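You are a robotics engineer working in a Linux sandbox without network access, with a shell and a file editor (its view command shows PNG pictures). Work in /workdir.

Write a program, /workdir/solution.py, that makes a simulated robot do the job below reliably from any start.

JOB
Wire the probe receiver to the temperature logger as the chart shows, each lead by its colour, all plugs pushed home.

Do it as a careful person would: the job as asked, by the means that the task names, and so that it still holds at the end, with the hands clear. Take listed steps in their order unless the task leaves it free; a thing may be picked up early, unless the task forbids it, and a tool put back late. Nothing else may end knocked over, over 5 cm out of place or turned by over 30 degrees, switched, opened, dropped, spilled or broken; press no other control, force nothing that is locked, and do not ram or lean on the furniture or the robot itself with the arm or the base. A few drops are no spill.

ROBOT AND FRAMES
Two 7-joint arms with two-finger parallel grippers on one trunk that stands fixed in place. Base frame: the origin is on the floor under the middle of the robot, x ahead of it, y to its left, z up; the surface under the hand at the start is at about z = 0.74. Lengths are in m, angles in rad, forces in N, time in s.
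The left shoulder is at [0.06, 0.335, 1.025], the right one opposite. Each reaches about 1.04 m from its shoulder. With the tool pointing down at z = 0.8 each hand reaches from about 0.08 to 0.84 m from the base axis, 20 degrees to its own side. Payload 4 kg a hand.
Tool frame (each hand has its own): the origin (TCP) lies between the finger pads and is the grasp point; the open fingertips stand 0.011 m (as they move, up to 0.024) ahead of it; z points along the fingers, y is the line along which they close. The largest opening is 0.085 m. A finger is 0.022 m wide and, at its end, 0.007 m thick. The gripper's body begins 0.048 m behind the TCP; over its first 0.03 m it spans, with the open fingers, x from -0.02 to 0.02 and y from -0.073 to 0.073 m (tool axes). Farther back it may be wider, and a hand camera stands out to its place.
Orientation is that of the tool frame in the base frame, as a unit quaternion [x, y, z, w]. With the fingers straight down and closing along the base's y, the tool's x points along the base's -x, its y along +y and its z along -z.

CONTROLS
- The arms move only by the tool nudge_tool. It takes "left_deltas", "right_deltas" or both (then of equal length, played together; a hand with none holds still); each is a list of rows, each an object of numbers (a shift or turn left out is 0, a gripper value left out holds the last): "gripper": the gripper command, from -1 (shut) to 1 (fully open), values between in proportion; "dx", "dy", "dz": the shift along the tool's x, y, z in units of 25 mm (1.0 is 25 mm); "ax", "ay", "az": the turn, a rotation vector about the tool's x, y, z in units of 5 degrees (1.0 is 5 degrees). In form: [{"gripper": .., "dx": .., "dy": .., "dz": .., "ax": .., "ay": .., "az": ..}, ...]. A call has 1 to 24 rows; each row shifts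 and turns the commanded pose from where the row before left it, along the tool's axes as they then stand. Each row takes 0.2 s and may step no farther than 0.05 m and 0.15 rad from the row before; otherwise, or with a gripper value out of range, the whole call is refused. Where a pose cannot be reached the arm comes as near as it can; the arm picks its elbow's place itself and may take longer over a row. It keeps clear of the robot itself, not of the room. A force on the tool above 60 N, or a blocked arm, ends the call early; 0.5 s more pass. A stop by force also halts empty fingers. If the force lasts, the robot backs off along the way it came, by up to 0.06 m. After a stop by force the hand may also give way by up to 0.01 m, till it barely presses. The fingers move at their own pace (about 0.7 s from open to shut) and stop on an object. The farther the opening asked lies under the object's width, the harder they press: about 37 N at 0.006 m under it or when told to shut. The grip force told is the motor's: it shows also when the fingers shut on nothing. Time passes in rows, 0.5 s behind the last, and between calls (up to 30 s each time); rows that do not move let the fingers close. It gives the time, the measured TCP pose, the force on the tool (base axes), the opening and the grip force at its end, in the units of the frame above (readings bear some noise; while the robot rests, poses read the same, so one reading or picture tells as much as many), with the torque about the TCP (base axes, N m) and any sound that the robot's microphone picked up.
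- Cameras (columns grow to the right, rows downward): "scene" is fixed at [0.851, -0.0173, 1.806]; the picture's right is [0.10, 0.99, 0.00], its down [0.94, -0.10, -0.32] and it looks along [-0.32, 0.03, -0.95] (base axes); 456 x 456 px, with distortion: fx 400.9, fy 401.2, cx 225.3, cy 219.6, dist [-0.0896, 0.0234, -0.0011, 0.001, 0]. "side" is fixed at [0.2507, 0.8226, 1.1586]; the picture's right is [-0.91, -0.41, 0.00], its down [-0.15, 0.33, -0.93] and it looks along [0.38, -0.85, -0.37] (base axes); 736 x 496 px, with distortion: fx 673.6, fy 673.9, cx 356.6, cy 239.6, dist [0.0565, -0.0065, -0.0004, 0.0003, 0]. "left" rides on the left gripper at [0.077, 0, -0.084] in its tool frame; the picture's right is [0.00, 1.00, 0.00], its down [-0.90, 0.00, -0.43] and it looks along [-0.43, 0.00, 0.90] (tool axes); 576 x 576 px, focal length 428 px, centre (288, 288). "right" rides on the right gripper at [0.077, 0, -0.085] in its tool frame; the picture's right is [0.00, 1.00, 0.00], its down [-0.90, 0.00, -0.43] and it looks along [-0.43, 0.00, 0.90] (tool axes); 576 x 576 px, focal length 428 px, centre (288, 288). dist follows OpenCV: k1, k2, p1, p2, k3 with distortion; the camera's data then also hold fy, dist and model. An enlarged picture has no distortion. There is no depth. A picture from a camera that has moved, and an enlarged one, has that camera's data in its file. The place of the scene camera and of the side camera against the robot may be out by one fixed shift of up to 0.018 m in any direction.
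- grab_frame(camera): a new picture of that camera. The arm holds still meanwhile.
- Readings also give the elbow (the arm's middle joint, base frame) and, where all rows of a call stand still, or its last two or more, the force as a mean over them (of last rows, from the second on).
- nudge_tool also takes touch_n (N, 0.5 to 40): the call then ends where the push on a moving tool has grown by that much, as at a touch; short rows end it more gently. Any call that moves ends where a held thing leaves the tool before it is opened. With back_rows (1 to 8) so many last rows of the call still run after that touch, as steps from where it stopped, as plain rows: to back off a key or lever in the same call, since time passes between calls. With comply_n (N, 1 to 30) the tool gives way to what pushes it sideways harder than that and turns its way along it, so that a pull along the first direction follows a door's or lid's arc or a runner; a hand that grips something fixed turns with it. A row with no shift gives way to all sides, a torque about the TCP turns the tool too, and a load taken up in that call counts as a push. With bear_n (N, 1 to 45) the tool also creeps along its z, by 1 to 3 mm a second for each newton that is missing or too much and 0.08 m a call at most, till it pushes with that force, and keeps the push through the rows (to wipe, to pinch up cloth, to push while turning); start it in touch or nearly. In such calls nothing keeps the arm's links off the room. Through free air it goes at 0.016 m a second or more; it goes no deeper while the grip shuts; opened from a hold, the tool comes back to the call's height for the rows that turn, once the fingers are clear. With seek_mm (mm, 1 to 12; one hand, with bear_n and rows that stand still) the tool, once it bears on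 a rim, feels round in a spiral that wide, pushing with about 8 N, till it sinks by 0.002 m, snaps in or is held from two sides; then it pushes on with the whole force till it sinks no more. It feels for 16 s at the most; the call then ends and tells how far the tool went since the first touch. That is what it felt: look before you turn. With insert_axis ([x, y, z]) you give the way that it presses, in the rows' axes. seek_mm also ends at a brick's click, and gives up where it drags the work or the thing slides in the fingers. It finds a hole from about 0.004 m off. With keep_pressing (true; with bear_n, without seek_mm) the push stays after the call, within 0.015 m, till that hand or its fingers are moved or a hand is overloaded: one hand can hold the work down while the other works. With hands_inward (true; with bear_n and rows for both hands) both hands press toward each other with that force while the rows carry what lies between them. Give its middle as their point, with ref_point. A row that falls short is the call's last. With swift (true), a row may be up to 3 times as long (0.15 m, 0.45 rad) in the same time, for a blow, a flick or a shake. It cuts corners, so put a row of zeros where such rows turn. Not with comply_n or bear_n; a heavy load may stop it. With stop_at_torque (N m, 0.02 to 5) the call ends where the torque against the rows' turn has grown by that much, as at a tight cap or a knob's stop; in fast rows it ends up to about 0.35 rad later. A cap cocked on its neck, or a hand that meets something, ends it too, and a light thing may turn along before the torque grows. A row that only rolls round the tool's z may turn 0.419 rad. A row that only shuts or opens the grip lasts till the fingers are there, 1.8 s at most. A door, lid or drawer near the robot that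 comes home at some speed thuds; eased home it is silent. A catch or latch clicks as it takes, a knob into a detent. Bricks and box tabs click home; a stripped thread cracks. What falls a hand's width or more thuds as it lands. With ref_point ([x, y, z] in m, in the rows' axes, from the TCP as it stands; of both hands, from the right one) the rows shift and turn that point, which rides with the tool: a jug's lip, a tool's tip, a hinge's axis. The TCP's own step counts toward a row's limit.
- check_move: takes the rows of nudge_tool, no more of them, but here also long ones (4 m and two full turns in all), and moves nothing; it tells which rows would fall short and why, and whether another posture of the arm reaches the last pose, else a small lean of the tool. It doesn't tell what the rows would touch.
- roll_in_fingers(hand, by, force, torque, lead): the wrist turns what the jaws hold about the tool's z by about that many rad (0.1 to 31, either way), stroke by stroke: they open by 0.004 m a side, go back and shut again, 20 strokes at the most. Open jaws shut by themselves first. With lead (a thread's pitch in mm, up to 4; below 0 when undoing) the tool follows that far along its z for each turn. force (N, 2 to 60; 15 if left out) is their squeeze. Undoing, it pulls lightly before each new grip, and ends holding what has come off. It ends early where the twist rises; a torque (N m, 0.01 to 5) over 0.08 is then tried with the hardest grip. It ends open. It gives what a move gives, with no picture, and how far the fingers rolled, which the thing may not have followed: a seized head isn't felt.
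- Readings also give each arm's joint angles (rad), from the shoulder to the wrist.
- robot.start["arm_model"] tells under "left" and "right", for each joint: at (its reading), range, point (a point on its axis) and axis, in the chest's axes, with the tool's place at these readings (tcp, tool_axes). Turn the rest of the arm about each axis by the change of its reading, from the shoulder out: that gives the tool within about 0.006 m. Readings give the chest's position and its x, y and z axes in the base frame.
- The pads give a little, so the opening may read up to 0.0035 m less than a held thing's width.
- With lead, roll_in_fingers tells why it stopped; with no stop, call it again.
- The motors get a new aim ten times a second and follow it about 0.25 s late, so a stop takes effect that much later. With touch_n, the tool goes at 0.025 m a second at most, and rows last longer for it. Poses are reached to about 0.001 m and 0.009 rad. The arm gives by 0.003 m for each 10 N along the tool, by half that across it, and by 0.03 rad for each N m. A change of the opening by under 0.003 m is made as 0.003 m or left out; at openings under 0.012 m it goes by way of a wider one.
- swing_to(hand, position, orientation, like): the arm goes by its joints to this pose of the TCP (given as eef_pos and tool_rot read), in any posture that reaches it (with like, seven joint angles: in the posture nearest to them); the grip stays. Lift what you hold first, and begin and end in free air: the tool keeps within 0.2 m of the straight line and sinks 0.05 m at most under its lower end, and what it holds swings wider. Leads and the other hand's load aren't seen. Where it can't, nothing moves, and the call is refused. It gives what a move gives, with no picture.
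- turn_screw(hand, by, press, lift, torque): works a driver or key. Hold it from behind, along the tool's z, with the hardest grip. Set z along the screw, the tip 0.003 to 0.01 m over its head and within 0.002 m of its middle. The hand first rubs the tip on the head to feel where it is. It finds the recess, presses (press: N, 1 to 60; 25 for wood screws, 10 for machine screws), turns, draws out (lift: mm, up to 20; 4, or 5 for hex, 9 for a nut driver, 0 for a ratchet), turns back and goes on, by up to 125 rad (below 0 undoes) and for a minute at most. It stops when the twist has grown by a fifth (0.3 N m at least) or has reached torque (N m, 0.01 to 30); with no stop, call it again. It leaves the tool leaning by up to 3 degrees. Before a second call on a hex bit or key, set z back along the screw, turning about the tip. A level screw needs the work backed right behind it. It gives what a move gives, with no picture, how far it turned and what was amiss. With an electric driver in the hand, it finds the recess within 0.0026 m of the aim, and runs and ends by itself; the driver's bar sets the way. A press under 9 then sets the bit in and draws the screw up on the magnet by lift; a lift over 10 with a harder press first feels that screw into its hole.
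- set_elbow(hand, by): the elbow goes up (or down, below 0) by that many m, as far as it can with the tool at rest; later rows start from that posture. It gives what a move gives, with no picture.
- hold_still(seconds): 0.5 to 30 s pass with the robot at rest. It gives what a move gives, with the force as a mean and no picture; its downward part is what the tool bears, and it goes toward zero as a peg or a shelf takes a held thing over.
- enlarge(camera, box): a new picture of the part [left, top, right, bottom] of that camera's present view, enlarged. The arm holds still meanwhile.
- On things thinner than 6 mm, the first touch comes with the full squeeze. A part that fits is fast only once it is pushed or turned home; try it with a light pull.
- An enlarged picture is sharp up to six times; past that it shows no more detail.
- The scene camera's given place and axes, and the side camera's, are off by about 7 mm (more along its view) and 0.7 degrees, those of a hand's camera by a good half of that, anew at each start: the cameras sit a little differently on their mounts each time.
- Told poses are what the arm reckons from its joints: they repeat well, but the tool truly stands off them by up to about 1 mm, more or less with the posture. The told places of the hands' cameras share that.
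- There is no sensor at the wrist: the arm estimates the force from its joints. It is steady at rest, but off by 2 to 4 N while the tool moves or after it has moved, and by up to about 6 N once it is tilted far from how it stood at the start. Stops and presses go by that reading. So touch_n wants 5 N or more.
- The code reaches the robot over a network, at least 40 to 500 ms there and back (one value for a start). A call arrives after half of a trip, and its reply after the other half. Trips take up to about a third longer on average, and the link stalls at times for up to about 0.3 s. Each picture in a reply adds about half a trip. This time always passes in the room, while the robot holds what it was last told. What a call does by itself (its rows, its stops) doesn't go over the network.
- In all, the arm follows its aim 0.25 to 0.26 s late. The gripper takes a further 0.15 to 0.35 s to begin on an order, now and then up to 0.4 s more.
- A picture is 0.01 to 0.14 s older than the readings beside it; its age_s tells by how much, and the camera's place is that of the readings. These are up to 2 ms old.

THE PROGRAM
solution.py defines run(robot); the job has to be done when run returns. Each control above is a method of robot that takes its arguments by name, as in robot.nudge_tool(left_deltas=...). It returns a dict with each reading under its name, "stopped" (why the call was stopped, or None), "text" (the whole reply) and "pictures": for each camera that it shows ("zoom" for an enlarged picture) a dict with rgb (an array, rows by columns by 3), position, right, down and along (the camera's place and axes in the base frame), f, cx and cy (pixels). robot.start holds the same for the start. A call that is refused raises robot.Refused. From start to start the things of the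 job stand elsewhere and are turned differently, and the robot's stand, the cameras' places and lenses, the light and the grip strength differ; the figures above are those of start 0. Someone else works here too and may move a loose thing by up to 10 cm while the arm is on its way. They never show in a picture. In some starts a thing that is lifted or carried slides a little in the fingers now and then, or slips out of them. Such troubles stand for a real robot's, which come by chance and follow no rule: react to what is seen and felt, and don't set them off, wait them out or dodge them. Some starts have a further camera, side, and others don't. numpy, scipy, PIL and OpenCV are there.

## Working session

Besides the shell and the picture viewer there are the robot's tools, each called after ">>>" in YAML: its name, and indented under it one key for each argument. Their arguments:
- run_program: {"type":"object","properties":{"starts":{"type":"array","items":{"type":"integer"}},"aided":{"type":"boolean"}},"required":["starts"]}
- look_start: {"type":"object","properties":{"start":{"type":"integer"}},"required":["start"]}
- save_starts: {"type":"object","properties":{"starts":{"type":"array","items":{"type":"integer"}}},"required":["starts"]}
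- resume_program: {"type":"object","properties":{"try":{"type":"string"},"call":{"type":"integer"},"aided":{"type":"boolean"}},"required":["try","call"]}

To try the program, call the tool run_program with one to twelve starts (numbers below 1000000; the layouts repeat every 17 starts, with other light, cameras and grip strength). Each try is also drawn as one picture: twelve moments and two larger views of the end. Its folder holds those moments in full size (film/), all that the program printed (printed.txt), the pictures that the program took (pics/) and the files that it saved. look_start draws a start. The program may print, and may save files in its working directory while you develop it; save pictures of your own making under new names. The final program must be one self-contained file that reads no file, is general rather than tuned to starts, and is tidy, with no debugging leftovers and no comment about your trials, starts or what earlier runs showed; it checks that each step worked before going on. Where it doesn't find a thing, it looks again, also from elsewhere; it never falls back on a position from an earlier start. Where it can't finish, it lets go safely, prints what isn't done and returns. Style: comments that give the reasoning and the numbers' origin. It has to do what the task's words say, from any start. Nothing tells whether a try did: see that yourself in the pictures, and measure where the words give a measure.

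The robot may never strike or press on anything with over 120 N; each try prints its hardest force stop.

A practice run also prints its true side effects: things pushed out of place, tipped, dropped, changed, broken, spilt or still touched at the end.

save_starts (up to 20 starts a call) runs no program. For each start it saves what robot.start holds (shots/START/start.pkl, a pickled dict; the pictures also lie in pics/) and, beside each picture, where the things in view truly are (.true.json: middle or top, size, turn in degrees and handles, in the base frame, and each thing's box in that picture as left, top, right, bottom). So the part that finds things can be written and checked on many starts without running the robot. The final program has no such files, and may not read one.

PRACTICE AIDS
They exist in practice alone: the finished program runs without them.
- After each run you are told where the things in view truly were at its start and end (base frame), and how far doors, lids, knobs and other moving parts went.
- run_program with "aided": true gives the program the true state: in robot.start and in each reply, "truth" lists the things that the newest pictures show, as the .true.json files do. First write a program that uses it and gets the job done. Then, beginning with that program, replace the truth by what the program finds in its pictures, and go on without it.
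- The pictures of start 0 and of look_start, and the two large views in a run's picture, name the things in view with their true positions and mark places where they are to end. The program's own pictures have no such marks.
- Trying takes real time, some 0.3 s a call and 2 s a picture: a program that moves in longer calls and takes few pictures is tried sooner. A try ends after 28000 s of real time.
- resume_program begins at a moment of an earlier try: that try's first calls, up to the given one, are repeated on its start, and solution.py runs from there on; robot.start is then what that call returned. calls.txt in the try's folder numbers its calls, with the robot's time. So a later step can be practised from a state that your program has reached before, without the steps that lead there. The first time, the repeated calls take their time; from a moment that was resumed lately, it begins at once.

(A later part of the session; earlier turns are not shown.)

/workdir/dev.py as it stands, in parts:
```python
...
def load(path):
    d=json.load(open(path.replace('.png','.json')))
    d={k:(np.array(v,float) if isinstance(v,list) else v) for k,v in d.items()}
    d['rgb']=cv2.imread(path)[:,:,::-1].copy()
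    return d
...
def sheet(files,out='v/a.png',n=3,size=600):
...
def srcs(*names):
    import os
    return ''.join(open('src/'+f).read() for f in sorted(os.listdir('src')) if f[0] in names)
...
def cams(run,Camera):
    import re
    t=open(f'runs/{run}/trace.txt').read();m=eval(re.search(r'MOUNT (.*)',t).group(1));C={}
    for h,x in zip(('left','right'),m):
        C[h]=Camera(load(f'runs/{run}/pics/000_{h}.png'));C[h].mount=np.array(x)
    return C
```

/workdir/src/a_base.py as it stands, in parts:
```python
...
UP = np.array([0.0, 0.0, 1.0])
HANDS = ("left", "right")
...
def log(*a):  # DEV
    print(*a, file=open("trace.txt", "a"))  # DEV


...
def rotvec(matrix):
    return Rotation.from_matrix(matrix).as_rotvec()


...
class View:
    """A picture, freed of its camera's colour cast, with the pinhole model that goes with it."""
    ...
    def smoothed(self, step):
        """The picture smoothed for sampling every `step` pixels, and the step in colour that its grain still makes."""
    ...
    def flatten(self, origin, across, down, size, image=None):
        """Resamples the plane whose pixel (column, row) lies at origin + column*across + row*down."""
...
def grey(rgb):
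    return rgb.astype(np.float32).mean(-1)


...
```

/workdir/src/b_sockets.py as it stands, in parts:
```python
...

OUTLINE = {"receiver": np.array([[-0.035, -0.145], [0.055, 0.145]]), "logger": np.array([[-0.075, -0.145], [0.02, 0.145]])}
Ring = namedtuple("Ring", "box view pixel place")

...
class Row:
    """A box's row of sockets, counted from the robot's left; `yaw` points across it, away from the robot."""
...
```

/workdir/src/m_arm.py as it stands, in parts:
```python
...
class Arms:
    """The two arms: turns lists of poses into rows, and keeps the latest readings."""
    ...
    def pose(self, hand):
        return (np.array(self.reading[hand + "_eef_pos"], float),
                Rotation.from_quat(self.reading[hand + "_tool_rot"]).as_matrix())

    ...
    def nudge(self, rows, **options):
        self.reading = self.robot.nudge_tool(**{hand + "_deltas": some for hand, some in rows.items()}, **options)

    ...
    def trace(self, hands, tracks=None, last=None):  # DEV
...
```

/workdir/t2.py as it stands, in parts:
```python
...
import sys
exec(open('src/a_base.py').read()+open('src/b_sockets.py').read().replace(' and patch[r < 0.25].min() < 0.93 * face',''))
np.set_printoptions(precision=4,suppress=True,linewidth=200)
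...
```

```bash
cd /workdir && cat runs/016_start0/calls.txt | cut -c1-160 | head -80; cat runs/016_start0/printed.txt | head -60
```

```text
1 8.7 s swing_to
2 16.8 s swing_to
3 19.3 s nudge_tool
4 19.4 s grab_frame
5 22.9 s nudge_tool
6 22.9 s grab_frame
7 24.9 s nudge_tool
8 25.0 s grab_frame
9 28.7 s nudge_tool
10 30.7 s nudge_tool
11 30.8 s grab_frame
12 34.0 s nudge_tool
13 34.0 s grab_frame
14 37.1 s nudge_tool
15 37.2 s grab_frame
16 39.4 s nudge_tool
17 39.5 s grab_frame
18 40.6 s nudge_tool
19 40.6 s grab_frame
20 42.7 s nudge_tool
21 42.7 s grab_frame
22 47.3 s nudge_tool
23 50.9 s nudge_tool
24 50.9 s grab_frame
25 52.0 s grab_frame
26 56.0 s nudge_tool
27 56.1 s enlarge
28 57.1 s nudge_tool
29 58.7 s nudge_tool
30 60.1 s nudge_tool
31 64.7 s nudge_tool
32 64.8 s grab_frame
33 70.3 s nudge_tool
34 71.9 s nudge_tool
35 73.3 s nudge_tool
36 77.3 s nudge_tool
37 82.7 s nudge_tool
38 85.8 s nudge_tool
39 85.9 s grab_frame
40 86.4 s enlarge
41 88.0 s nudge_tool
42 88.1 s enlarge
43 88.6 s check_move
44 90.5 s nudge_tool
45 91.8 s nudge_tool
46 93.2 s nudge_tool
47 93.3 s enlarge
48 97.1 s nudge_tool
49 98.5 s nudge_tool
50 100.0 s nudge_tool
51 102.6 s nudge_tool
52 108.2 s nudge_tool
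53 109.1 s nudge_tool
54 114.5 s nudge_tool
55 117.7 s nudge_tool
56 117.8 s grab_frame
57 118.3 s enlarge
58 119.9 s nudge_tool
59 120.0 s enlarge
60 120.4 s check_move
61 123.2 s nudge_tool
62 125.3 s nudge_tool
63 126.7 s nudge_tool
64 126.8 s enlarge
65 129.9 s nudge_tool
66 134.3 s nudge_tool
67 134.3 s enlarge
68 134.5 s enlarge
69 134.7 s enlarge
70 134.8 s enlarge
71 136.5 s nudge_tool
72 137.4 s nudge_tool
73 142.0 s nudge_tool
74 142.9 s nudge_tool
75 148.3 s nudge_tool
76 149.5 s nudge_tool
77 151.0 s nudge_tool
78 151.1 s enlarge
79 151.2 s enlarge
80 154.0 s nudge_tool
EXIT too many troubles
```

```bash
cd /workdir && ls runs/016_start0/pics | grep png | sed -n 20,60p | tr '\n' ' '; python -c "
from dev import *
P='runs/016_start0/pics/'
sheet([P+'086_zoom.png',P+'087_zoom.png',P+'088_zoom.png',P+'089_zoom.png',P+'099_zoom.png',P+'100_zoom.png',P+'104_scene.png',P+'106_left.png'],n=4,size=450)"; grep -n "def push" -A22 runs/016_start0/solution.py | head -60; grep -n "def plug_in" -A45 runs/016_start0/solution.py | grep -n -i "seek\|bear\|socket_pose"
```

```text
055_zoom.png 061_zoom.png 073_right.png 074_zoom.png 076_zoom.png 082_zoom.png 086_zoom.png 087_zoom.png 088_zoom.png 089_zoom.png 099_zoom.png 100_zoom.png 104_scene.png 106_left.png 107_right.png 110_zoom.png 116_scene.png 125_right.png 126_zoom.png 128_zoom.png 135_zoom.png 145_left.png 146_zoom.png 148_zoom.png 154_zoom.png 157_zoom.png 158_zoom.png 159_zoom.png 160_zoom.png 170_zoom.png 171_zoom.png 174_scene.png 176_left.png 177_right.png 179_zoom.png 185_scene.png 194_right.png 195_zoom.png 197_zoom.png 198_left.png 199_right.png 993:    def push_home(self, hand):
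994-        arms = self.arms
995-        self.go({hand: [self.socket_pose(hand, 0.003)]}, step=0.006)
996-        start = arms.pose(hand)
997-        log("   aim miss", (self.held[hand].out_of(start).tip - self.socket(hand)) * 1000)  # DEV
998-        arms.nudge({hand: [{}] * 3}, bear_n=40, seek_mm=4, insert_axis=[float(v) for v in start[1].T @ -UP])
999-        arms.trace([hand])  # DEV
1000-        log("SEAT", hand, "tip", ((self.held[hand].out_of(arms.pose(hand)).tip - self.socket(hand)) * 1000).round(1), "turned", np.degrees(rotvec(arms.pose(hand)[1] @ start[1].T)).round(1), "snap" in arms.reading["text"])  # DEV
1001-        return "snap" in arms.reading["text"]
1002-
1003-    def plug_in(self):
1004-        arms = self.arms
1005-        above = {hand: self.socket_pose(hand, 0.14) for hand in HANDS}
1006-        gap = above["left"][0] - above["right"][0]
1007-        height = above["right"][0][2] - TABLE_Z
1008-        front = {"right": (self.station + [0.01, -0.04, height], tool_axes(175, LEAN)),
1009-                 "left": (self.station + [0.07, 0.07, height], tool_axes(STATION_HEADING["left"], LEAN))}
1010-        self.go({hand: [(np.r_[front[hand][0][:2], (arms.pose(hand)[0][2] * 3 + front[hand][0][2]) / 4], front[hand][1]),
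1011-                        front[hand]] for hand in HANDS}, step=0.025)
1012-        self.go({"left": [shifted(above["left"], [0, 0.04, 0]), shifted(above["left"], -0.09 * UP)],
1013-                 "right": [shifted(above["right"], [-0.03, 0, 0]), shifted(above["right"], -0.09 * UP)]}, step=0.025)
1014-        for hand in HANDS:
1015-            view = arms.look(hand, self.socket(hand), 0.05)
3:1005-        above = {hand: self.socket_pose(hand, 0.14) for hand in HANDS}
19:1021-        self.go({hand: [self.socket_pose(hand, 0.012)] for hand in HANDS}, step=0.012)
```

View /workdir/v/a.png

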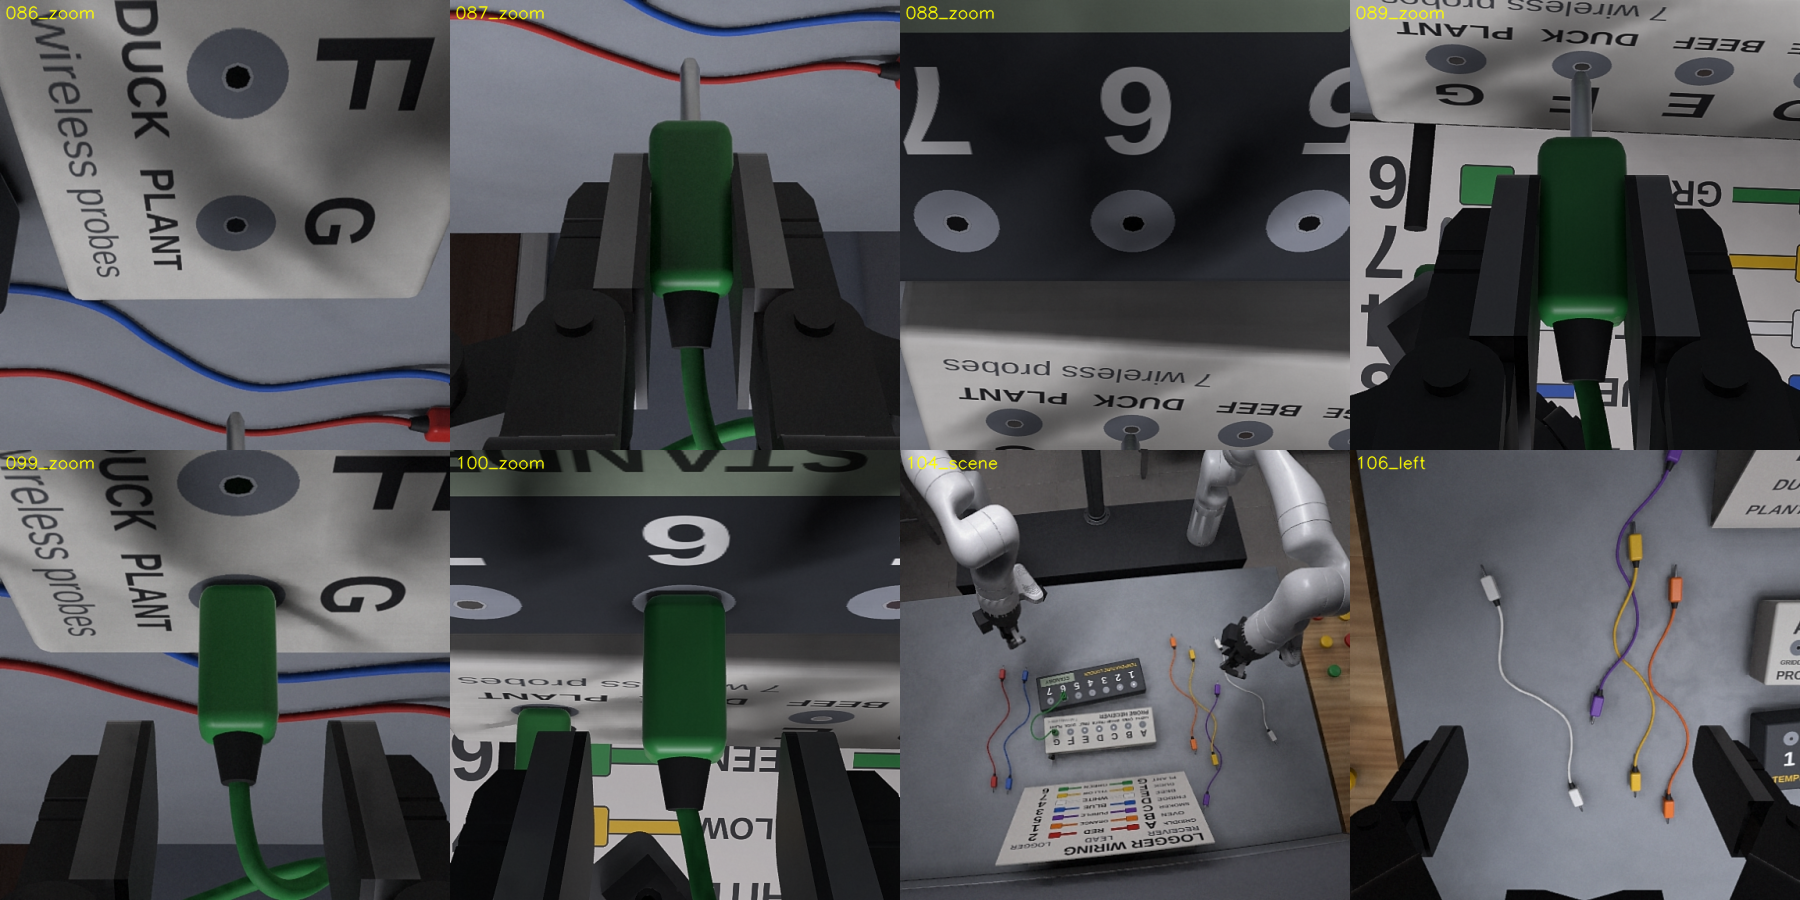

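```bash
cd /workdir && cat > exp1.py <<'EOF'
def run(robot):
    arms = Arms.__new__(Arms); arms.robot = robot; arms.reading = robot.start
    p0 = {h: arms.pose(h) for h in HANDS}
    def rep(h, what):
        r = arms.reading
        extra = [l for l in r["text"].split("\n") if not l.startswith(("clock", "left_", "right_", "chest", "left joints", "right joints"))]
        p = arms.pose(h)
        log(what, h, r["clock"], "d", ((p[0] - p0[h][0]) * 1000 + [0, 0, 12]).round(1), "rot", np.degrees(rotvec(p[1] @ p0[h][1].T)).round(1), "F", r[h + "_wrist_force"], "T", r[h + "_wrist_torque"], r[h + "_grip_force"], extra)
    def row(h, v):
        return dict(zip(("dx", "dy", "dz"), map(float, p0[h][1].T @ v / 0.025)))
    h = "left"
    rep(h, "start")
    arms.nudge({h: [row(h, -0.003 * UP)] * 6}, touch_n=8); rep(h, "down")
    C = p0[h][1] @ np.diag([0.15, 0.15, 0.3]) @ p0[h][1].T / 1000
    for k in range(12):
        arms.nudge({h: [row(h, -0.0015 * UP)]}); rep(h, "plain")
        if "snap" in arms.reading["text"] or arms.reading["stopped"]: break
    robot.grab_frame(camera=h)
    h = "right"
    arms.nudge({h: [row(h, -0.003 * UP)] * 6}, touch_n=8); rep(h, "down")
    for f in (10, 20, 30, 45):
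        try:
            arms.nudge({h: [{}] * 6}, bear_n=f, insert_axis=[float(v) for v in p0[h][1].T @ -UP]); rep(h, "bear %d" % f)
        except robot.Refused as e:
            log("refused", e); break
        if "snap" in arms.reading["text"]: break
    robot.grab_frame(camera=h)
EOF
cat src/a_base.py src/m_arm.py exp1.py > solution.py
```

```text
(no output)
```

>>> resume_program:
  try: "016_start0"
  call: 71

```text
start 0: the program ran to its end; ended at 153 s after 18 calls; force stops 0; side effects: green lead a is still touched; green lead b is still touched; picture: runs/018_start0/film.png
truly, at the start (base frame, m): red lead middle [0.619, -0.327, 0.742]; red plug middle [0.77, -0.341, 0.747], turned -95.0 degrees; red plug middle [0.468, -0.314, 0.747], turned -95.0 degrees; orange lead middle [0.575, 0.19, 0.742]; orange plug middle [0.726, 0.196, 0.747], turned -88.0 degrees; orange plug middle [0.423, 0.183, 0.747], turned -88.0 degrees; purple lead middle [0.725, 0.249, 0.743]; purple plug middle [0.87, 0.205, 0.747], turned -108.0 degrees; purple plug middle [0.576, 0.286, 0.747], turned -102.0 degrees; blue lead middle [0.629, -0.275, 0.742]; blue plug middle [0.778, -0.302, 0.747], turned -100.0 degrees; blue plug middle [0.479, -0.248, 0.747], turned -100.0 degrees; white lead middle [0.585, 0.363, 0.742]; white plug middle [0.728, 0.413, 0.747], turned -71.0 degrees; white plug middle [0.443, 0.312, 0.747], turned -71.0 degrees; yellow lead middle [0.619, 0.237, 0.743]
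truly, at the end (base frame, m): red lead middle [0.619, -0.327, 0.742]; red plug middle [0.77, -0.341, 0.747], turned -95.0 degrees; red plug middle [0.468, -0.314, 0.747], turned -95.0 degrees; orange lead middle [0.575, 0.19, 0.742]; orange plug middle [0.726, 0.196, 0.747], turned -88.0 degrees; orange plug middle [0.423, 0.183, 0.747], turned -88.0 degrees; purple lead middle [0.725, 0.249, 0.743]; purple plug middle [0.87, 0.205, 0.747], turned -108.0 degrees; purple plug middle [0.576, 0.286, 0.747], turned -102.0 degrees; blue lead middle [0.629, -0.275, 0.742]; blue plug middle [0.778, -0.302, 0.747], turned -100.0 degrees; blue plug middle [0.479, -0.248, 0.747], turned -100.0 degrees; white lead middle [0.585, 0.363, 0.742]; white plug middle [0.728, 0.413, 0.747], turned -71.0 degrees; white plug middle [0.443, 0.312, 0.747], turned -71.0 degrees; yellow lead middle [0.619, 0.237, 0.743]
```

```bash
cd /workdir && cat runs/018_start0/trace.txt | cut -c1-300
```

```text
start left 136.5 d [ 0.  0. 12.] rot [0. 0. 0.] F [1.7, -1.1, 0.9] T [0.16, 0.16, 0.04] 37.1 []
down left 138.2 d [-0.6 -1.6 -3.4] rot [-0.2 -0.  -0.1] F [0.6, -2.7, 3.1] T [0.12, 0.24, 0.06] 37.1 []
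plain left 139.0 d [-0.6 -1.6 -3.6] rot [-0.2 -0.  -0.1] F [0.3, -2.4, 4.0] T [0.14, 0.25, 0.06] 37.5 []
plain left 139.8 d [-0.9 -1.5 -4.1] rot [-0.2 -0.  -0.1] F [-0.5, -1.7, 6.0] T [0.15, 0.27, 0.08] 36.8 []
plain left 140.6 d [-0.9 -1.5 -4.6] rot [-0.2 -0.  -0.1] F [-0.9, -1.2, 7.4] T [0.21, 0.29, 0.09] 36.8 []
plain left 141.3 d [-0.7 -1.4 -5.1] rot [-0.4 -0.1 -0.2] F [-1.5, -0.8, 8.7] T [0.22, 0.3, 0.08] 36.9 []
plain left 142.1 d [-1.1 -1.4 -8.4] rot [-0.2 -0.  -0.1] F [-0.5, -1.1, 6.7] T [0.17, 0.25, 0.12] 37.4 []
plain left 142.9 d [-1.1 -1.4 -8.4] rot [-0.2 -0.  -0.1] F [-1.1, -0.5, 8.3] T [0.19, 0.28, 0.1] 37.0 []
plain left 143.7 d [-1.1 -1.3 -8.5] rot [-0.3  0.  -0.2] F [-1.9, 0.3, 10.5] T [0.2, 0.31, 0.11] 36.8 []
plain left 144.5 d [-1.1 -1.3 -8.5] rot [-0.3  0.  -0.2] F [-2.3, 0.7, 11.6] T [0.21, 0.33, 0.11] 36.4 []
plain left 145.2 d [-1.1 -1.3 -8.9] rot [-0.3 -0.  -0.3] F [-3.2, 1.4, 13.5] T [0.22, 0.35, 0.1] 36.9 []
plain left 146.0 d [-0.8 -1.1 -9.2] rot [-0.4 -0.1 -0.2] F [-3.6, 1.8, 14.8] T [0.24, 0.37, 0.08] 37.1 []
plain left 146.8 d [-0.7 -1.1 -9.4] rot [-0.4 -0.1 -0.2] F [-4.1, 2.3, 15.9] T [0.24, 0.39, 0.08] 37.3 []
plain left 147.6 d [-0.7 -1.1 -9.7] rot [-0.4 -0.1 -0.1] F [-5.0, 3.1, 18.0] T [0.25, 0.43, 0.08] 36.9 []
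down right 149.5 d [ 0.4  0.8 -3.5] rot [ 0.1 -0.1  0. ] F [-0.4, 0.3, 4.4] T [0.05, 0.0, 0.16] 36.8 []
bear 10 right 151.2 d [ 0.1  1.1 -7.8] rot [ 0.1 -0.4  0. ] F [-1.6, -0.8, 9.4] T [0.05, 0.02, 0.19] 36.7 []
bear 20 right 153.0 d [  0.    0.9 -13. ] rot [ 0.1 -0.6  0. ] F [-5.9, -2.7, 20.7] T [0.13, 0.2, 0.14] 36.6 ['heard: snap']
```

```bash
cd /workdir && cat > exp1.py <<'EOF'
def run(robot):
    arms = Arms.__new__(Arms); arms.robot = robot; arms.reading = robot.start
    p0 = {h: arms.pose(h) for h in HANDS}
    def rep(h, what):
        r = arms.reading
        extra = [l for l in r["text"].split("\n") if not l.startswith(("clock", "left_", "right_", "chest", "left joints", "right joints"))]
        p = arms.pose(h)
        log(what, h, r["clock"], "d", ((p[0] - p0[h][0]) * 1000 + [0, 0, 12]).round(1), "rot", np.degrees(rotvec(p[1] @ p0[h][1].T)).round(1), "F", r[h + "_wrist_force"], "T", r[h + "_wrist_torque"], r[h + "_grip_force"], extra)
    def row(h, v):
        return dict(zip(("dx", "dy", "dz"), map(float, p0[h][1].T @ v / 0.025)))
    for h in HANDS:
        rep(h, "start")
        arms.nudge({h: [row(h, -0.005 * UP)] * 2}); rep(h, "down")
        arms.nudge({h: [{}] * 8}, bear_n=9, insert_axis=[float(v) for v in p0[h][1].T @ -UP]); rep(h, "bear 9")
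        arms.nudge({h: [{}] * 2}); rep(h, "  still")
    for h in HANDS:
        for f in (20, 32, 45):
            arms.nudge({h: [{}] * 6}, bear_n=f, insert_axis=[float(v) for v in p0[h][1].T @ -UP]); rep(h, "bear %d" % f)
            arms.nudge({h: [{}] * 2}); rep(h, "  still")
        robot.grab_frame(camera=h)
        arms.nudge({h: [{}] * 6}, bear_n=1, insert_axis=[float(v) for v in p0[h][1].T @ -UP]); rep(h, "bear 1")
        arms.nudge({h: [{"gripper": -0.4}]}); rep(h, "open")
        robot.grab_frame(camera=h)
EOF
cat src/a_base.py src/m_arm.py exp1.py > solution.py; nproc; free -g | head -2
```

```text
2
               total        used        free      shared  buff/cache   available
Mem:               3           0           3           0           0           3
```

>>> resume_program:
  try: "016_start0"
  call: 71

```text
start 0: the program ran to its end; ended at 168 s after 26 calls; force stops 0; side effects: probe box is still touched; picture: runs/019_start0/film.png
truly, at the start (base frame, m): red lead middle [0.619, -0.327, 0.742]; red plug middle [0.77, -0.341, 0.747], turned -95.0 degrees; red plug middle [0.468, -0.314, 0.747], turned -95.0 degrees; orange lead middle [0.575, 0.19, 0.742]; orange plug middle [0.726, 0.196, 0.747], turned -88.0 degrees; orange plug middle [0.423, 0.183, 0.747], turned -88.0 degrees; purple lead middle [0.725, 0.249, 0.743]; purple plug middle [0.87, 0.205, 0.747], turned -108.0 degrees; purple plug middle [0.576, 0.286, 0.747], turned -102.0 degrees; blue lead middle [0.629, -0.275, 0.742]; blue plug middle [0.778, -0.302, 0.747], turned -100.0 degrees; blue plug middle [0.479, -0.248, 0.747], turned -100.0 degrees; white lead middle [0.585, 0.363, 0.742]; white plug middle [0.728, 0.413, 0.747], turned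 -71.0 degrees; white plug middle [0.443, 0.312, 0.747], turned -71.0 degrees; yellow lead middle [0.619, 0.237, 0.743]
truly, at the end (base frame, m): red lead middle [0.619, -0.327, 0.742]; red plug middle [0.77, -0.341, 0.747], turned -95.0 degrees; red plug middle [0.468, -0.314, 0.747], turned -95.0 degrees; orange lead middle [0.575, 0.19, 0.742]; orange plug middle [0.726, 0.196, 0.747], turned -88.0 degrees; orange plug middle [0.423, 0.183, 0.747], turned -88.0 degrees; purple lead middle [0.725, 0.249, 0.743]; purple plug middle [0.87, 0.205, 0.747], turned -108.0 degrees; purple plug middle [0.576, 0.286, 0.747], turned -102.0 degrees; blue lead middle [0.629, -0.275, 0.742]; blue plug middle [0.778, -0.302, 0.747], turned -100.0 degrees; blue plug middle [0.479, -0.248, 0.747], turned -100.0 degrees; white lead middle [0.585, 0.363, 0.742]; white plug middle [0.728, 0.413, 0.747], turned -71.0 degrees; white plug middle [0.443, 0.312, 0.747], turned -71.0 degrees; yellow lead middle [0.619, 0.237, 0.743]
```

```bash
cd /workdir && cat runs/019_start0/trace.txt | cut -c1-300
```

```text
start left 136.5 d [ 0.  0. 12.] rot [0. 0. 0.] F [1.7, -1.1, 0.9] T [0.16, 0.16, 0.04] 37.1 []
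down left 137.4 d [ 0.2 -0.2  2.3] rot [0. 0. 0.] F [1.7, -0.4, 1.1] T [0.11, 0.18, -0.14] 36.9 []
bear 9 left 139.6 d [-0.7 -1.3 -4.9] rot [-0.2 -0.  -0.1] F [-1.3, -0.9, 8.0] T [0.08, 0.33, 0.04] 36.8 []
  still left 140.6 d [-0.6 -1.3 -4.9] rot [-0.2 -0.  -0.1] F [-1.3, -1.0, 8.0] T [0.09, 0.33, 0.03] 36.5 []
start right 140.6 d [-0.1 -0.2 12.4] rot [0. 0. 0.] F [0.1, -1.7, 0.6] T [0.02, 0.13, 0.1] 36.9 []
down right 141.6 d [ 0.2 -0.2  2.2] rot [-0.   0.1  0. ] F [0.7, 0.5, 0.3] T [-0.21, 0.17, -0.01] 37.1 []
bear 9 right 143.8 d [-0.1  1.2 -7.9] rot [0.1 0.  0. ] F [-2.6, 0.9, 7.4] T [-0.05, 0.23, -0.13] 36.8 []
  still right 144.7 d [-0.1  1.2 -7.9] rot [0.1 0.  0. ] F [-2.6, 0.8, 7.5] T [-0.07, 0.21, -0.12] 36.9 []
bear 20 left 146.5 d [ -0.6  -1.3 -10.1] rot [-0.4 -0.1 -0.1] F [-5.9, 3.5, 19.2] T [0.19, 0.3, -0.03] 36.7 []
  still left 147.5 d [ -0.6  -1.3 -10.1] rot [-0.4 -0.1 -0.1] F [-5.8, 3.5, 19.2] T [0.2, 0.3, -0.05] 36.7 []
bear 32 left 149.3 d [ -0.8  -1.4 -15.3] rot [-1.  -0.4 -0.3] F [-11.8, 9.5, 31.3] T [0.12, 0.36, -0.14] 37.0 ['heard: snap']
  still left 150.2 d [ -0.8  -1.4 -15.3] rot [-1.  -0.4 -0.3] F [-11.9, 9.7, 31.3] T [0.11, 0.36, -0.12] 36.6 []
bear 45 left 152.0 d [ -0.9  -1.9 -17.1] rot [-1.4 -0.6 -0.3] F [-18.4, 13.8, 45.2] T [0.13, 0.5, -0.06] 37.2 []
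  still left 153.0 d [ -0.9  -1.9 -17.1] rot [-1.4 -0.6 -0.3] F [-19.0, 14.2, 46.1] T [0.19, 0.63, -0.14] 36.0 []
bear 1 left 154.9 d [ -1.   -2.4 -16.9] rot [-0.4 -0.2  0.1] F [2.1, -4.0, 1.3] T [-0.09, 0.02, 0.0] 36.5 []
open left 156.1 d [ -0.5  -0.8 -17.1] rot [0.2 0.2 0.1] F [1.4, -2.4, 1.9] T [0.02, 0.12, -0.15] 0.1 []
bear 20 right 158.0 d [ -0.3   0.9 -13.8] rot [ 0.1 -0.5  0. ] F [-6.2, -2.3, 19.9] T [0.03, 0.26, 0.1] 36.5 ['heard: snap']
  still right 158.9 d [ -0.3   0.8 -13.9] rot [ 0.2 -0.5  0.1] F [-6.3, -2.4, 19.9] T [0.05, 0.26, 0.1] 36.8 []
bear 32 right 160.7 d [ -0.4   0.8 -14.2] rot [ 0.2 -1.2 -0.1] F [-11.6, -3.2, 31.3] T [-0.05, 0.01, 0.09] 36.4 []
  still right 161.7 d [ -0.4   0.8 -14.2] rot [ 0.2 -1.2 -0.1] F [-11.6, -3.1, 31.2] T [-0.08, 0.02, 0.11] 37.4 []
bear 45 right 163.5 d [  0.8   1.  -18.8] rot [ 0.3 -1.6 -0. ] F [-12.9, -5.2, 46.0] T [0.06, 0.34, 0.09] 37.0 []
  still right 164.4 d [  0.8   1.  -18.8] rot [ 0.3 -1.7 -0. ] F [-12.9, -5.2, 46.0] T [0.07, 0.31, 0.06] 36.7 []
bear 1 right 166.3 d [  1.5   1.1 -18.5] rot [ 0.1 -0.2  0. ] F [0.8, 1.7, 0.9] T [0.03, -0.08, 0.0] 36.8 []
open right 167.5 d [  0.4   0.1 -18.7] rot [ 0.2 -0.2  0.1] F [0.5, -0.6, 1.3] T [0.04, 0.26, -0.03] 0.2 []
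```

```bash
cd /workdir && cat > exp1.py <<'EOF'
def run(robot):
    arms = Arms.__new__(Arms); arms.robot = robot; arms.reading = robot.start
    p0 = {h: arms.pose(h) for h in HANDS}
    def rep(h, what):
        r = arms.reading
        extra = [l for l in r["text"].split("\n") if not l.startswith(("clock", "left_", "right_", "chest", "left joints", "right joints"))]
        p = arms.pose(h)
        log(what, h, r["clock"], "d", ((p[0] - p0[h][0]) * 1000 + [0, 0, 12]).round(1), "rot", np.degrees(rotvec(p[1] @ p0[h][1].T)).round(1), "F", r[h + "_wrist_force"], "T", r[h + "_wrist_torque"], r[h + "_grip_force"], extra)
    def row(h, v):
        return dict(zip(("dx", "dy", "dz"), map(float, p0[h][1].T @ v / 0.025)))
    for h in HANDS:
        arms.nudge({h: [row(h, -0.005 * UP)] * 2}); rep(h, "down")
        arms.nudge({h: [{}] * 8}, bear_n=9, insert_axis=[float(v) for v in p0[h][1].T @ -UP]); rep(h, "bear 9")
    for h in HANDS:
        for f in (12, 15, 18, 21, 24, 27, 30, 34):
            F = np.array(arms.reading[h + "_wrist_force"])
            side = F * [1, 1, 0] * 0.0005
            arms.nudge({h: [row(h, side)] + [{}] * 4}, bear_n=f, insert_axis=[float(v) for v in p0[h][1].T @ -UP]); rep(h, "bear %d side %s" % (f, (side * 1000).round(1)))
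            if "snap" in arms.reading["text"]: break
        arms.nudge({h: [{}] * 6}, bear_n=1, insert_axis=[float(v) for v in p0[h][1].T @ -UP]); rep(h, "bear 1")
        arms.nudge({h: [{"gripper": -0.4}]}); rep(h, "open")
EOF
cat src/a_base.py src/m_arm.py exp1.py > solution.py
```

```text
(no output)
```

>>> resume_program:
  try: "016_start0"
  call: 71

```text
start 0: the program ran to its end; ended at 163 s after 16 calls; force stops 0; side effects: none; picture: runs/020_start0/film.png
truly, at the start (base frame, m): red lead middle [0.619, -0.327, 0.742]; red plug middle [0.77, -0.341, 0.747], turned -95.0 degrees; red plug middle [0.468, -0.314, 0.747], turned -95.0 degrees; orange lead middle [0.575, 0.19, 0.742]; orange plug middle [0.726, 0.196, 0.747], turned -88.0 degrees; orange plug middle [0.423, 0.183, 0.747], turned -88.0 degrees; purple lead middle [0.725, 0.249, 0.743]; purple plug middle [0.87, 0.205, 0.747], turned -108.0 degrees; purple plug middle [0.576, 0.286, 0.747], turned -102.0 degrees; blue lead middle [0.629, -0.275, 0.742]; blue plug middle [0.778, -0.302, 0.747], turned -100.0 degrees; blue plug middle [0.479, -0.248, 0.747], turned -100.0 degrees; white lead middle [0.585, 0.363, 0.742]; white plug middle [0.728, 0.413, 0.747], turned -71.0 degrees; white plug middle [0.443, 0.312, 0.747], turned -71.0 degrees; yellow lead middle [0.619, 0.237, 0.743]
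truly, at the end (base frame, m): red lead middle [0.619, -0.327, 0.742]; red plug middle [0.77, -0.341, 0.747], turned -95.0 degrees; red plug middle [0.468, -0.314, 0.747], turned -95.0 degrees; orange lead middle [0.575, 0.19, 0.742]; orange plug middle [0.726, 0.196, 0.747], turned -88.0 degrees; orange plug middle [0.423, 0.183, 0.747], turned -88.0 degrees; purple lead middle [0.725, 0.249, 0.743]; purple plug middle [0.87, 0.205, 0.747], turned -108.0 degrees; purple plug middle [0.576, 0.286, 0.747], turned -102.0 degrees; blue lead middle [0.629, -0.275, 0.742]; blue plug middle [0.778, -0.302, 0.747], turned -100.0 degrees; blue plug middle [0.479, -0.248, 0.747], turned -100.0 degrees; white lead middle [0.585, 0.363, 0.742]; white plug middle [0.728, 0.413, 0.747], turned -71.0 degrees; white plug middle [0.443, 0.312, 0.747], turned -71.0 degrees; yellow lead middle [0.619, 0.237, 0.743]
```

```bash
cd /workdir && cat runs/020_start0/trace.txt | cut -c1-300
```

```text
down left 137.4 d [ 0.2 -0.2  2.3] rot [0. 0. 0.] F [1.7, -0.4, 1.1] T [0.11, 0.18, -0.14] 36.9 []
bear 9 left 139.6 d [-0.7 -1.3 -4.9] rot [-0.2 -0.  -0.1] F [-1.3, -0.9, 8.0] T [0.08, 0.33, 0.04] 36.8 []
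down right 141.3 d [0.4 0.1 1.3] rot [ 0.   0.  -0.1] F [-0.8, 0.3, 0.0] T [-0.13, 0.05, 0.04] 37.1 []
bear 9 right 143.5 d [-0.4  1.  -7.6] rot [ 0.1 -0.2  0. ] F [-1.7, -0.1, 7.5] T [-0.03, 0.04, 0.03] 36.0 []
bear 12 side [-0.5 -0.6  0. ] left 145.1 d [-0.9 -1.3 -8.5] rot [-0.3 -0.1 -0. ] F [-1.9, -0.2, 10.8] T [0.18, 0.44, -0.07] 36.9 []
bear 15 side [-1.  -0.1  0. ] left 146.7 d [-1.  -1.4 -9. ] rot [-0.3 -0.1 -0.1] F [-1.9, 1.6, 14.1] T [0.24, 0.46, -0.1] 36.2 []
bear 18 side [-1.   0.8  0. ] left 148.3 d [-0.9 -1.2 -9.6] rot [-0.6 -0.5 -0.1] F [-1.9, 1.1, 17.3] T [0.24, 0.43, -0.06] 36.4 []
bear 21 side [-1.   0.6  0. ] left 149.8 d [ -1.   -1.1 -10.1] rot [-0.6 -0.6 -0. ] F [-1.9, 1.4, 20.0] T [0.23, 0.4, -0.08] 37.1 []
bear 24 side [-1.   0.7  0. ] left 151.4 d [ -1.   -1.3 -14.7] rot [-0.9 -0.7 -0.1] F [0.9, -0.1, 19.1] T [-0.04, 0.33, 0.01] 37.2 ['heard: snap']
bear 1 left 153.2 d [ -1.   -1.5 -14.7] rot [-0.6 -0.7  0.3] F [8.5, -6.5, 0.2] T [-0.27, 0.07, 0.04] 36.8 []
open left 154.8 d [ -1.2  -1.4 -14.7] rot [-0.7 -0.6  0.1] F [1.3, -0.6, 0.2] T [0.0, 0.17, 0.01] 0.1 []
bear 12 side [-0.8  0.   0. ] right 156.4 d [-0.4  0.9 -9.1] rot [ 0.1 -0.4  0. ] F [-3.0, -0.4, 12.0] T [-0.01, 0.12, 0.02] 36.7 []
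bear 15 side [-1.5 -0.2  0. ] right 157.9 d [-0.6  0.9 -9.8] rot [ 0.2 -0.7 -0.1] F [-0.4, -1.2, 14.3] T [0.01, 0.02, 0.11] 36.4 []
bear 18 side [-0.2 -0.6  0. ] right 159.5 d [ -0.6   1.  -13.7] rot [ 0.3 -0.7 -0. ] F [-1.2, -0.6, 15.8] T [0.2, 0.1, 0.28] 36.8 ['heard: snap']
bear 1 right 161.3 d [ -0.3   1.  -13.6] rot [ 0.2 -0.4  0.1] F [3.5, 1.1, 1.5] T [0.23, 0.02, 0.29] 36.9 []
open right 162.9 d [ -0.4   1.  -13.8] rot [ 0.3 -0.3  0.1] F [-0.4, -1.8, 1.3] T [0.12, 0.16, 0.28] 0.0 []
```

```bash
cd /workdir && ls shots/0 shots/0/pics; python - <<'EOF'
import json,glob,numpy as np
for s in (0,1,2,3,4):
    seen={}
    for f in glob.glob(f'shots/{s}/pics/*.true.json'):
        t=json.load(open(f))
        t=t if isinstance(t,list) else t.get('things',t)
        for x in t:
            if 'plug' not in x['name'] and 'lead' not in x['name']: seen[x['name']]=x
    for k,x in seen.items():
        if s==0 or 'box' in k or 'logger' in k: print(s,{a:b for a,b in x.items() if a!='box'})
EOF
grep ROWS runs/01[67]*/trace.txt | cut -c1-230
```

```text
shots/0:
pics
start.pkl

shots/0/pics:
000_left.json
000_left.png
000_left.true.json
000_right.json
000_right.png
000_right.true.json
000_scene.json
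000_scene.png
000_scene.true.json
000_side.json
000_side.png
000_side.true.json
runs/016_start0/trace.txt:ROWS [([0.6595173952142092, -0.04941262647321198, 0.781792884671732], np.float64(0.12092620139539109)), ([0.5601525694308713, -0.05970544881729667, 0.7816502510385859], np.float64(5.904511092405298))] MOU
runs/016_start1/trace.txt:ROWS [([0.657517841024738, -0.05430408669919898, 0.7813471962756959], np.float64(-1.3591904032496889)), ([0.558979273977605, -0.032186357439611644, 0.7813330375442229], np.float64(1.5772315956492744))] MO
runs/016_start3/trace.txt:ROWS [([0.7092528584115615, -0.011236659074500843, 0.7819728378071537], np.float64(-1.0203625690980307)), ([0.6163887855931433, -0.023787832262410633, 0.7822656752250077], np.float64(-0.15027543312826241)
runs/017_start0/trace.txt:ROWS [([0.6595318578850337, -0.04921974608264721, 0.7819610871292331], np.float64(0.1628268359238038)), ([0.5601183485348034, -0.05957988398085043, 0.7817987781043926], np.float64(5.954722127585652))] MOU
runs/017_start1/trace.txt:ROWS [([0.6575419810396601, -0.05437003466500287, 0.7813566936278638], np.float64(-1.3187829740746433)), ([0.5589609685122761, -0.03230603473771023, 0.7812901920308697], np.float64(1.6192569896416662))] M
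runs/017_start3/trace.txt:ROWS [([0.709140039777593, -0.011387512875581722, 0.7811279981459316], np.float64(-1.0369585156872039)), ([0.616437014995995, -0.023867392323407857, 0.7816219805326821], np.float64(-0.15001848656605254))]
runs/017_start7/trace.txt:ROWS [([0.6479427614523723, -0.05009969093618523, 0.7816729231596455], np.float64(-0.7415280467921551)), ([0.5586555889216293, -0.043344382343453905, 0.7816421132199096], np.float64(1.6846672127338636))] 
```

```bash
cd /workdir && python - <<'EOF'
import json,glob,numpy as np
t=json.load(open('shots/0/pics/000_scene.true.json'))
print(type(t), sorted({x['name'] for x in (t if isinstance(t,list) else t['things'])}))
EOF
python - <<'EOF'
import sys; sys.path.insert(0,'/workdir')
import os; os.chdir('/workdir')
from dev import *
exec(srcs('a','b'))
import re
out=[]
for run in ('016_start0','016_start3'):
    C=cams(run,Camera); t=open(f'runs/{run}/trace.txt').read()
    R=eval(re.search(r'ROWS (.*) MOUNT',t).group(1))
    f=sorted(glob.glob(f'runs/{run}/pics/*_left.png'))[1]
    v=View(load(f),C['left'])
    ims=[]
    for c,y in R:
        row=Row(*c,y)
        im=v.flatten(row.centre+0.1*row.ahead+0.2*row.left,-0.0005*row.left,-0.0005*row.ahead,(800,400))[0].clip(0,255).astype(np.uint8)[:,:,::-1].copy()
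        for k in range(0,800,40): cv2.line(im,(k,195),(k,205),(0,0,255))
        for k in range(0,400,20): cv2.line(im,(395,k),(405,k),(0,0,255))
        ims.append(im)
    out.append(np.hstack(ims))
cv2.imwrite('v/a.png',np.vstack(out))
EOF
```

```text
<class 'dict'> ['blue lead', 'blue plug', 'orange lead', 'orange plug', 'purple lead', 'purple plug', 'red lead', 'red plug', 'white lead', 'white plug', 'yellow lead']
```

View /workdir/v/a.png

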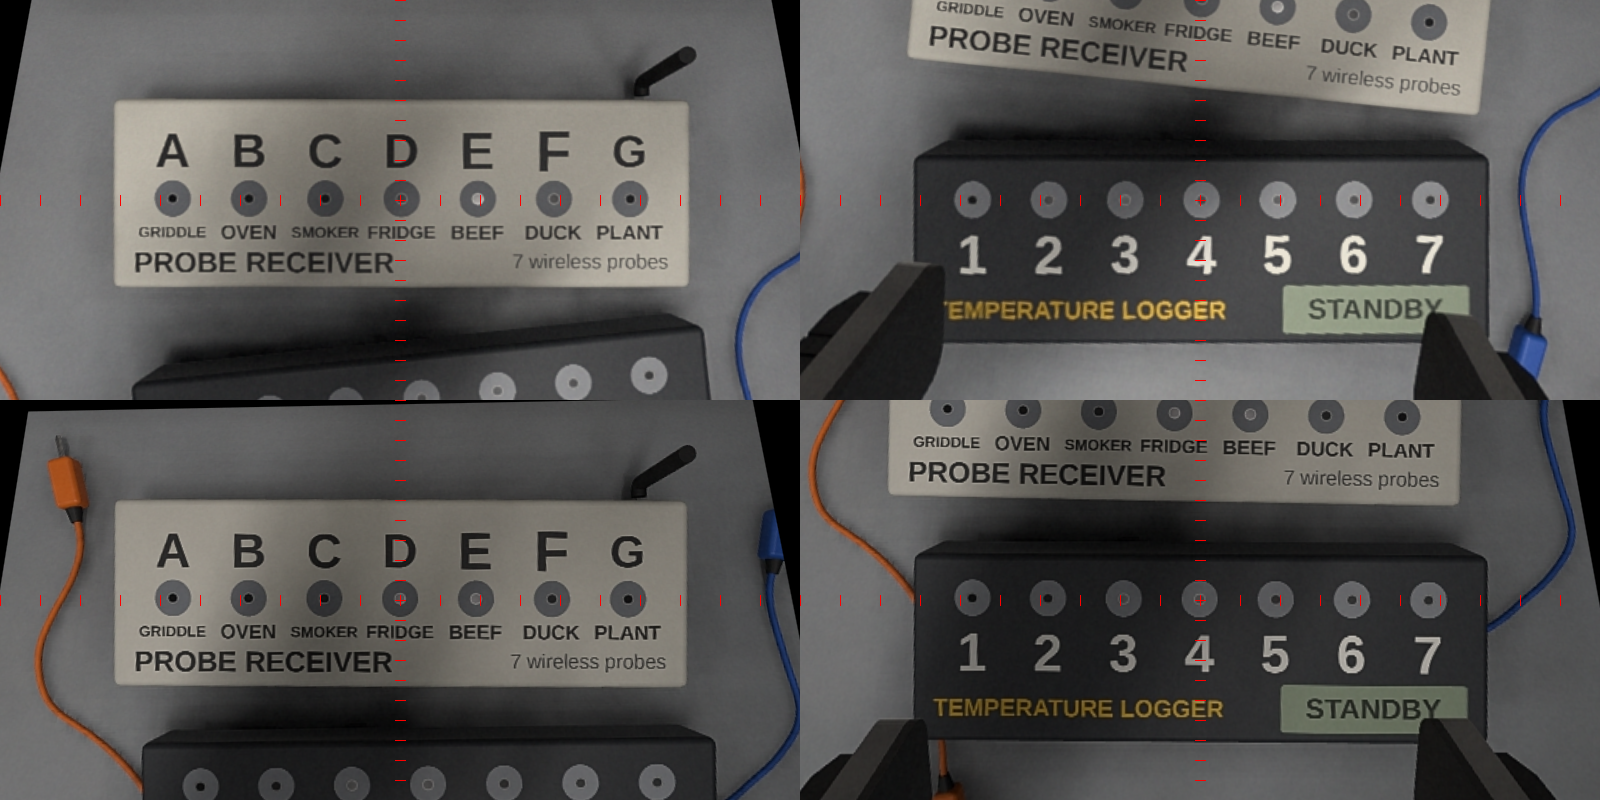

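```bash
cd /workdir && python - <<'EOF'
s=open('src/b_sockets.py').read()
s=s.replace('''OUTLINE = {"receiver": np.array([[-0.035, -0.145], [0.055, 0.145]]), "logger": np.array([[-0.075, -0.145], [0.02, 0.145]])}
''','''# The corners of each box's top, as (ahead, left) from the middle of its row of sockets.
OUTLINE = {"receiver": np.array([[-0.043, -0.143], [0.050, 0.143]]),
           "logger": np.array([[-0.071, -0.143], [0.022, 0.143]])}
PRINT_STEP = 0.0015  # fine enough for the labels' strokes
''')
s+='''

def top_print(view, row, box, margin=0.0):
    """The print on a box's top and a margin round it, freed of the lighting; 0 where the view does not reach."""
    low, high = OUTLINE[box] + [[-margin], [margin]]
    corner = row.centre + high[0] * row.ahead + high[1] * row.left
    size = tuple(int(round(length / PRINT_STEP)) for length in (high - low)[::-1])
    flat, seen = view.flatten(corner, -PRINT_STEP * row.left, -PRINT_STEP * row.ahead, size, view.smoothed(0.7)[0])
    image = np.log(grey(flat) + 10)
    detail = np.clip(image - cv2.GaussianBlur(image, (0, 0), 3), -0.2, 0.2)
    return detail * cv2.erode(seen.astype(np.uint8), np.ones((9, 9), np.uint8))


def track_box(views, row, box, known_print):
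    """Where a box now stands, by its print, which still tells when plugs fill the sockets: (row, match)."""
    # First over the 0.1 m by which someone may have moved it, then finely.
    for margin, turns in ((0.135, np.arange(-45, 46, 3)), (0.009, np.arange(-2, 2.1, 0.5))):
        fits = []
        for turned in (Row(*row.centre, row.yaw + change) for change in turns):
            image = sum(top_print(view, turned, box, margin) for view in views)
            _, match, _, pixel = cv2.minMaxLoc(cv2.matchTemplate(image + 1e-3, known_print, cv2.TM_CCORR_NORMED))
            left, ahead = margin - PRINT_STEP * np.array(pixel)
            fits.append((Row(*turned.centre + ahead * turned.ahead + left * turned.left, turned.yaw), match))
        row, match = max(fits, key=lambda fit: fit[1])
    return row, match
'''
open('src/b_sockets.py','w').write(s)
EOF
cat > t9.py <<'EOF'
import sys,re,time
from dev import *
exec(srcs('a','b'))
rng=np.random.default_rng(0)
for run in sys.argv[1:]:
    C=cams(run,Camera); t=open(f'runs/{run}/trace.txt').read()
    R=dict(zip(('receiver','logger'),[Row(*c,y) for c,y in eval(re.search(r'ROWS (.*) MOUNT',t).group(1))]))
    fs=sorted(f for f in glob.glob(f'runs/{run}/pics/*.png') if f.endswith(('left.png','right.png')))[2:]
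    V=[View(load(f),C[f.split('_')[-1][:-4]]) for f in fs]
    tops=[V[0],V[1],V[3],V[4]]
    faces={b:np.median([top_print(v,R[b],b) for v in tops],0).astype(np.float32) for b in R}
    for k in range(9,len(fs)-1):
        if fs[k].endswith('left.png') and fs[k+1].endswith('right.png') and abs(V[k].position[1]-0.31)<0.05:
            for b in R:
                t0=time.time()
                off=Row(*R[b].centre+np.r_[rng.uniform(-.07,.07,2),0],R[b].yaw+rng.uniform(-20,20))
                r,m=track_box(V[k:k+2],off,b,faces[b])
                far=Row(*R[b].centre+[0,0.3,0],R[b].yaw)
                print(run,fs[k][-12:],b,((r.centre-R[b].centre)*1000).round(1),round(r.yaw-R[b].yaw,1),round(m,2),'false',round(track_box(V[k:k+2],far,b,faces[b])[1],2),round(time.time()-t0,2))
cv2.imwrite('v/a.png',cv2.resize((np.vstack(list(faces.values()))*600+128).astype(np.uint8),None,fx=3,fy=3))
EOF
python t9.py 016_start0 016_start1 016_start3
```

```text
016_start0 031_left.png receiver [-0.2  0.9  0. ] -0.4 0.45 false 0.11 0.51
016_start0 031_left.png logger [0.3 1.  0. ] -0.5 0.49 false 0.11 0.46
016_start0 106_left.png receiver [-0.7  0.9  0. ] -0.3 0.41 false 0.1 0.48
016_start0 106_left.png logger [-0.2  0.4  0. ] -0.4 0.38 false 0.11 0.46
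016_start0 176_left.png receiver [0.2 0.4 0. ] -0.8 0.37 false 0.12 0.47
016_start0 176_left.png logger [-0.7  0.2  0. ] -0.8 0.35 false 0.13 0.46
016_start1 031_left.png receiver [-0.7 -1.4  0. ] 0.6 0.41 false 0.11 0.52
016_start1 031_left.png logger [ 0.5 -0.3  0. ] 0.4 0.43 false 0.15 0.52
016_start1 106_left.png receiver [ 0.3 -0.6  0. ] -0.1 0.41 false 0.11 0.52
016_start1 106_left.png logger [0.5 0.1 0. ] 0.5 0.4 false 0.15 0.52
016_start1 176_left.png receiver [ 1.1 -1.6  0. ] -0.1 0.35 false 0.1 0.5
016_start1 176_left.png logger [1.1 0.5 0. ] 0.9 0.29 false 0.13 0.52
016_start3 031_left.png receiver [0.9 0.4 0. ] -0.1 0.44 false 0.14 0.51
016_start3 031_left.png logger [ 0.9 -1.   0. ] -0.1 0.6 false 0.16 0.48
016_start3 107_left.png receiver [0.6 0.3 0. ] -0.3 0.44 false 0.14 0.5
016_start3 107_left.png logger [-0.1  0.4  0. ] 0.4 0.56 false 0.16 0.46
016_start3 175_left.png receiver [ 0.5 -0.   0. ] -0.0 0.43 false 0.14 0.43
016_start3 175_left.png logger [ 1.2 -1.2  0. ] -0.2 0.51 false 0.16 0.42
```

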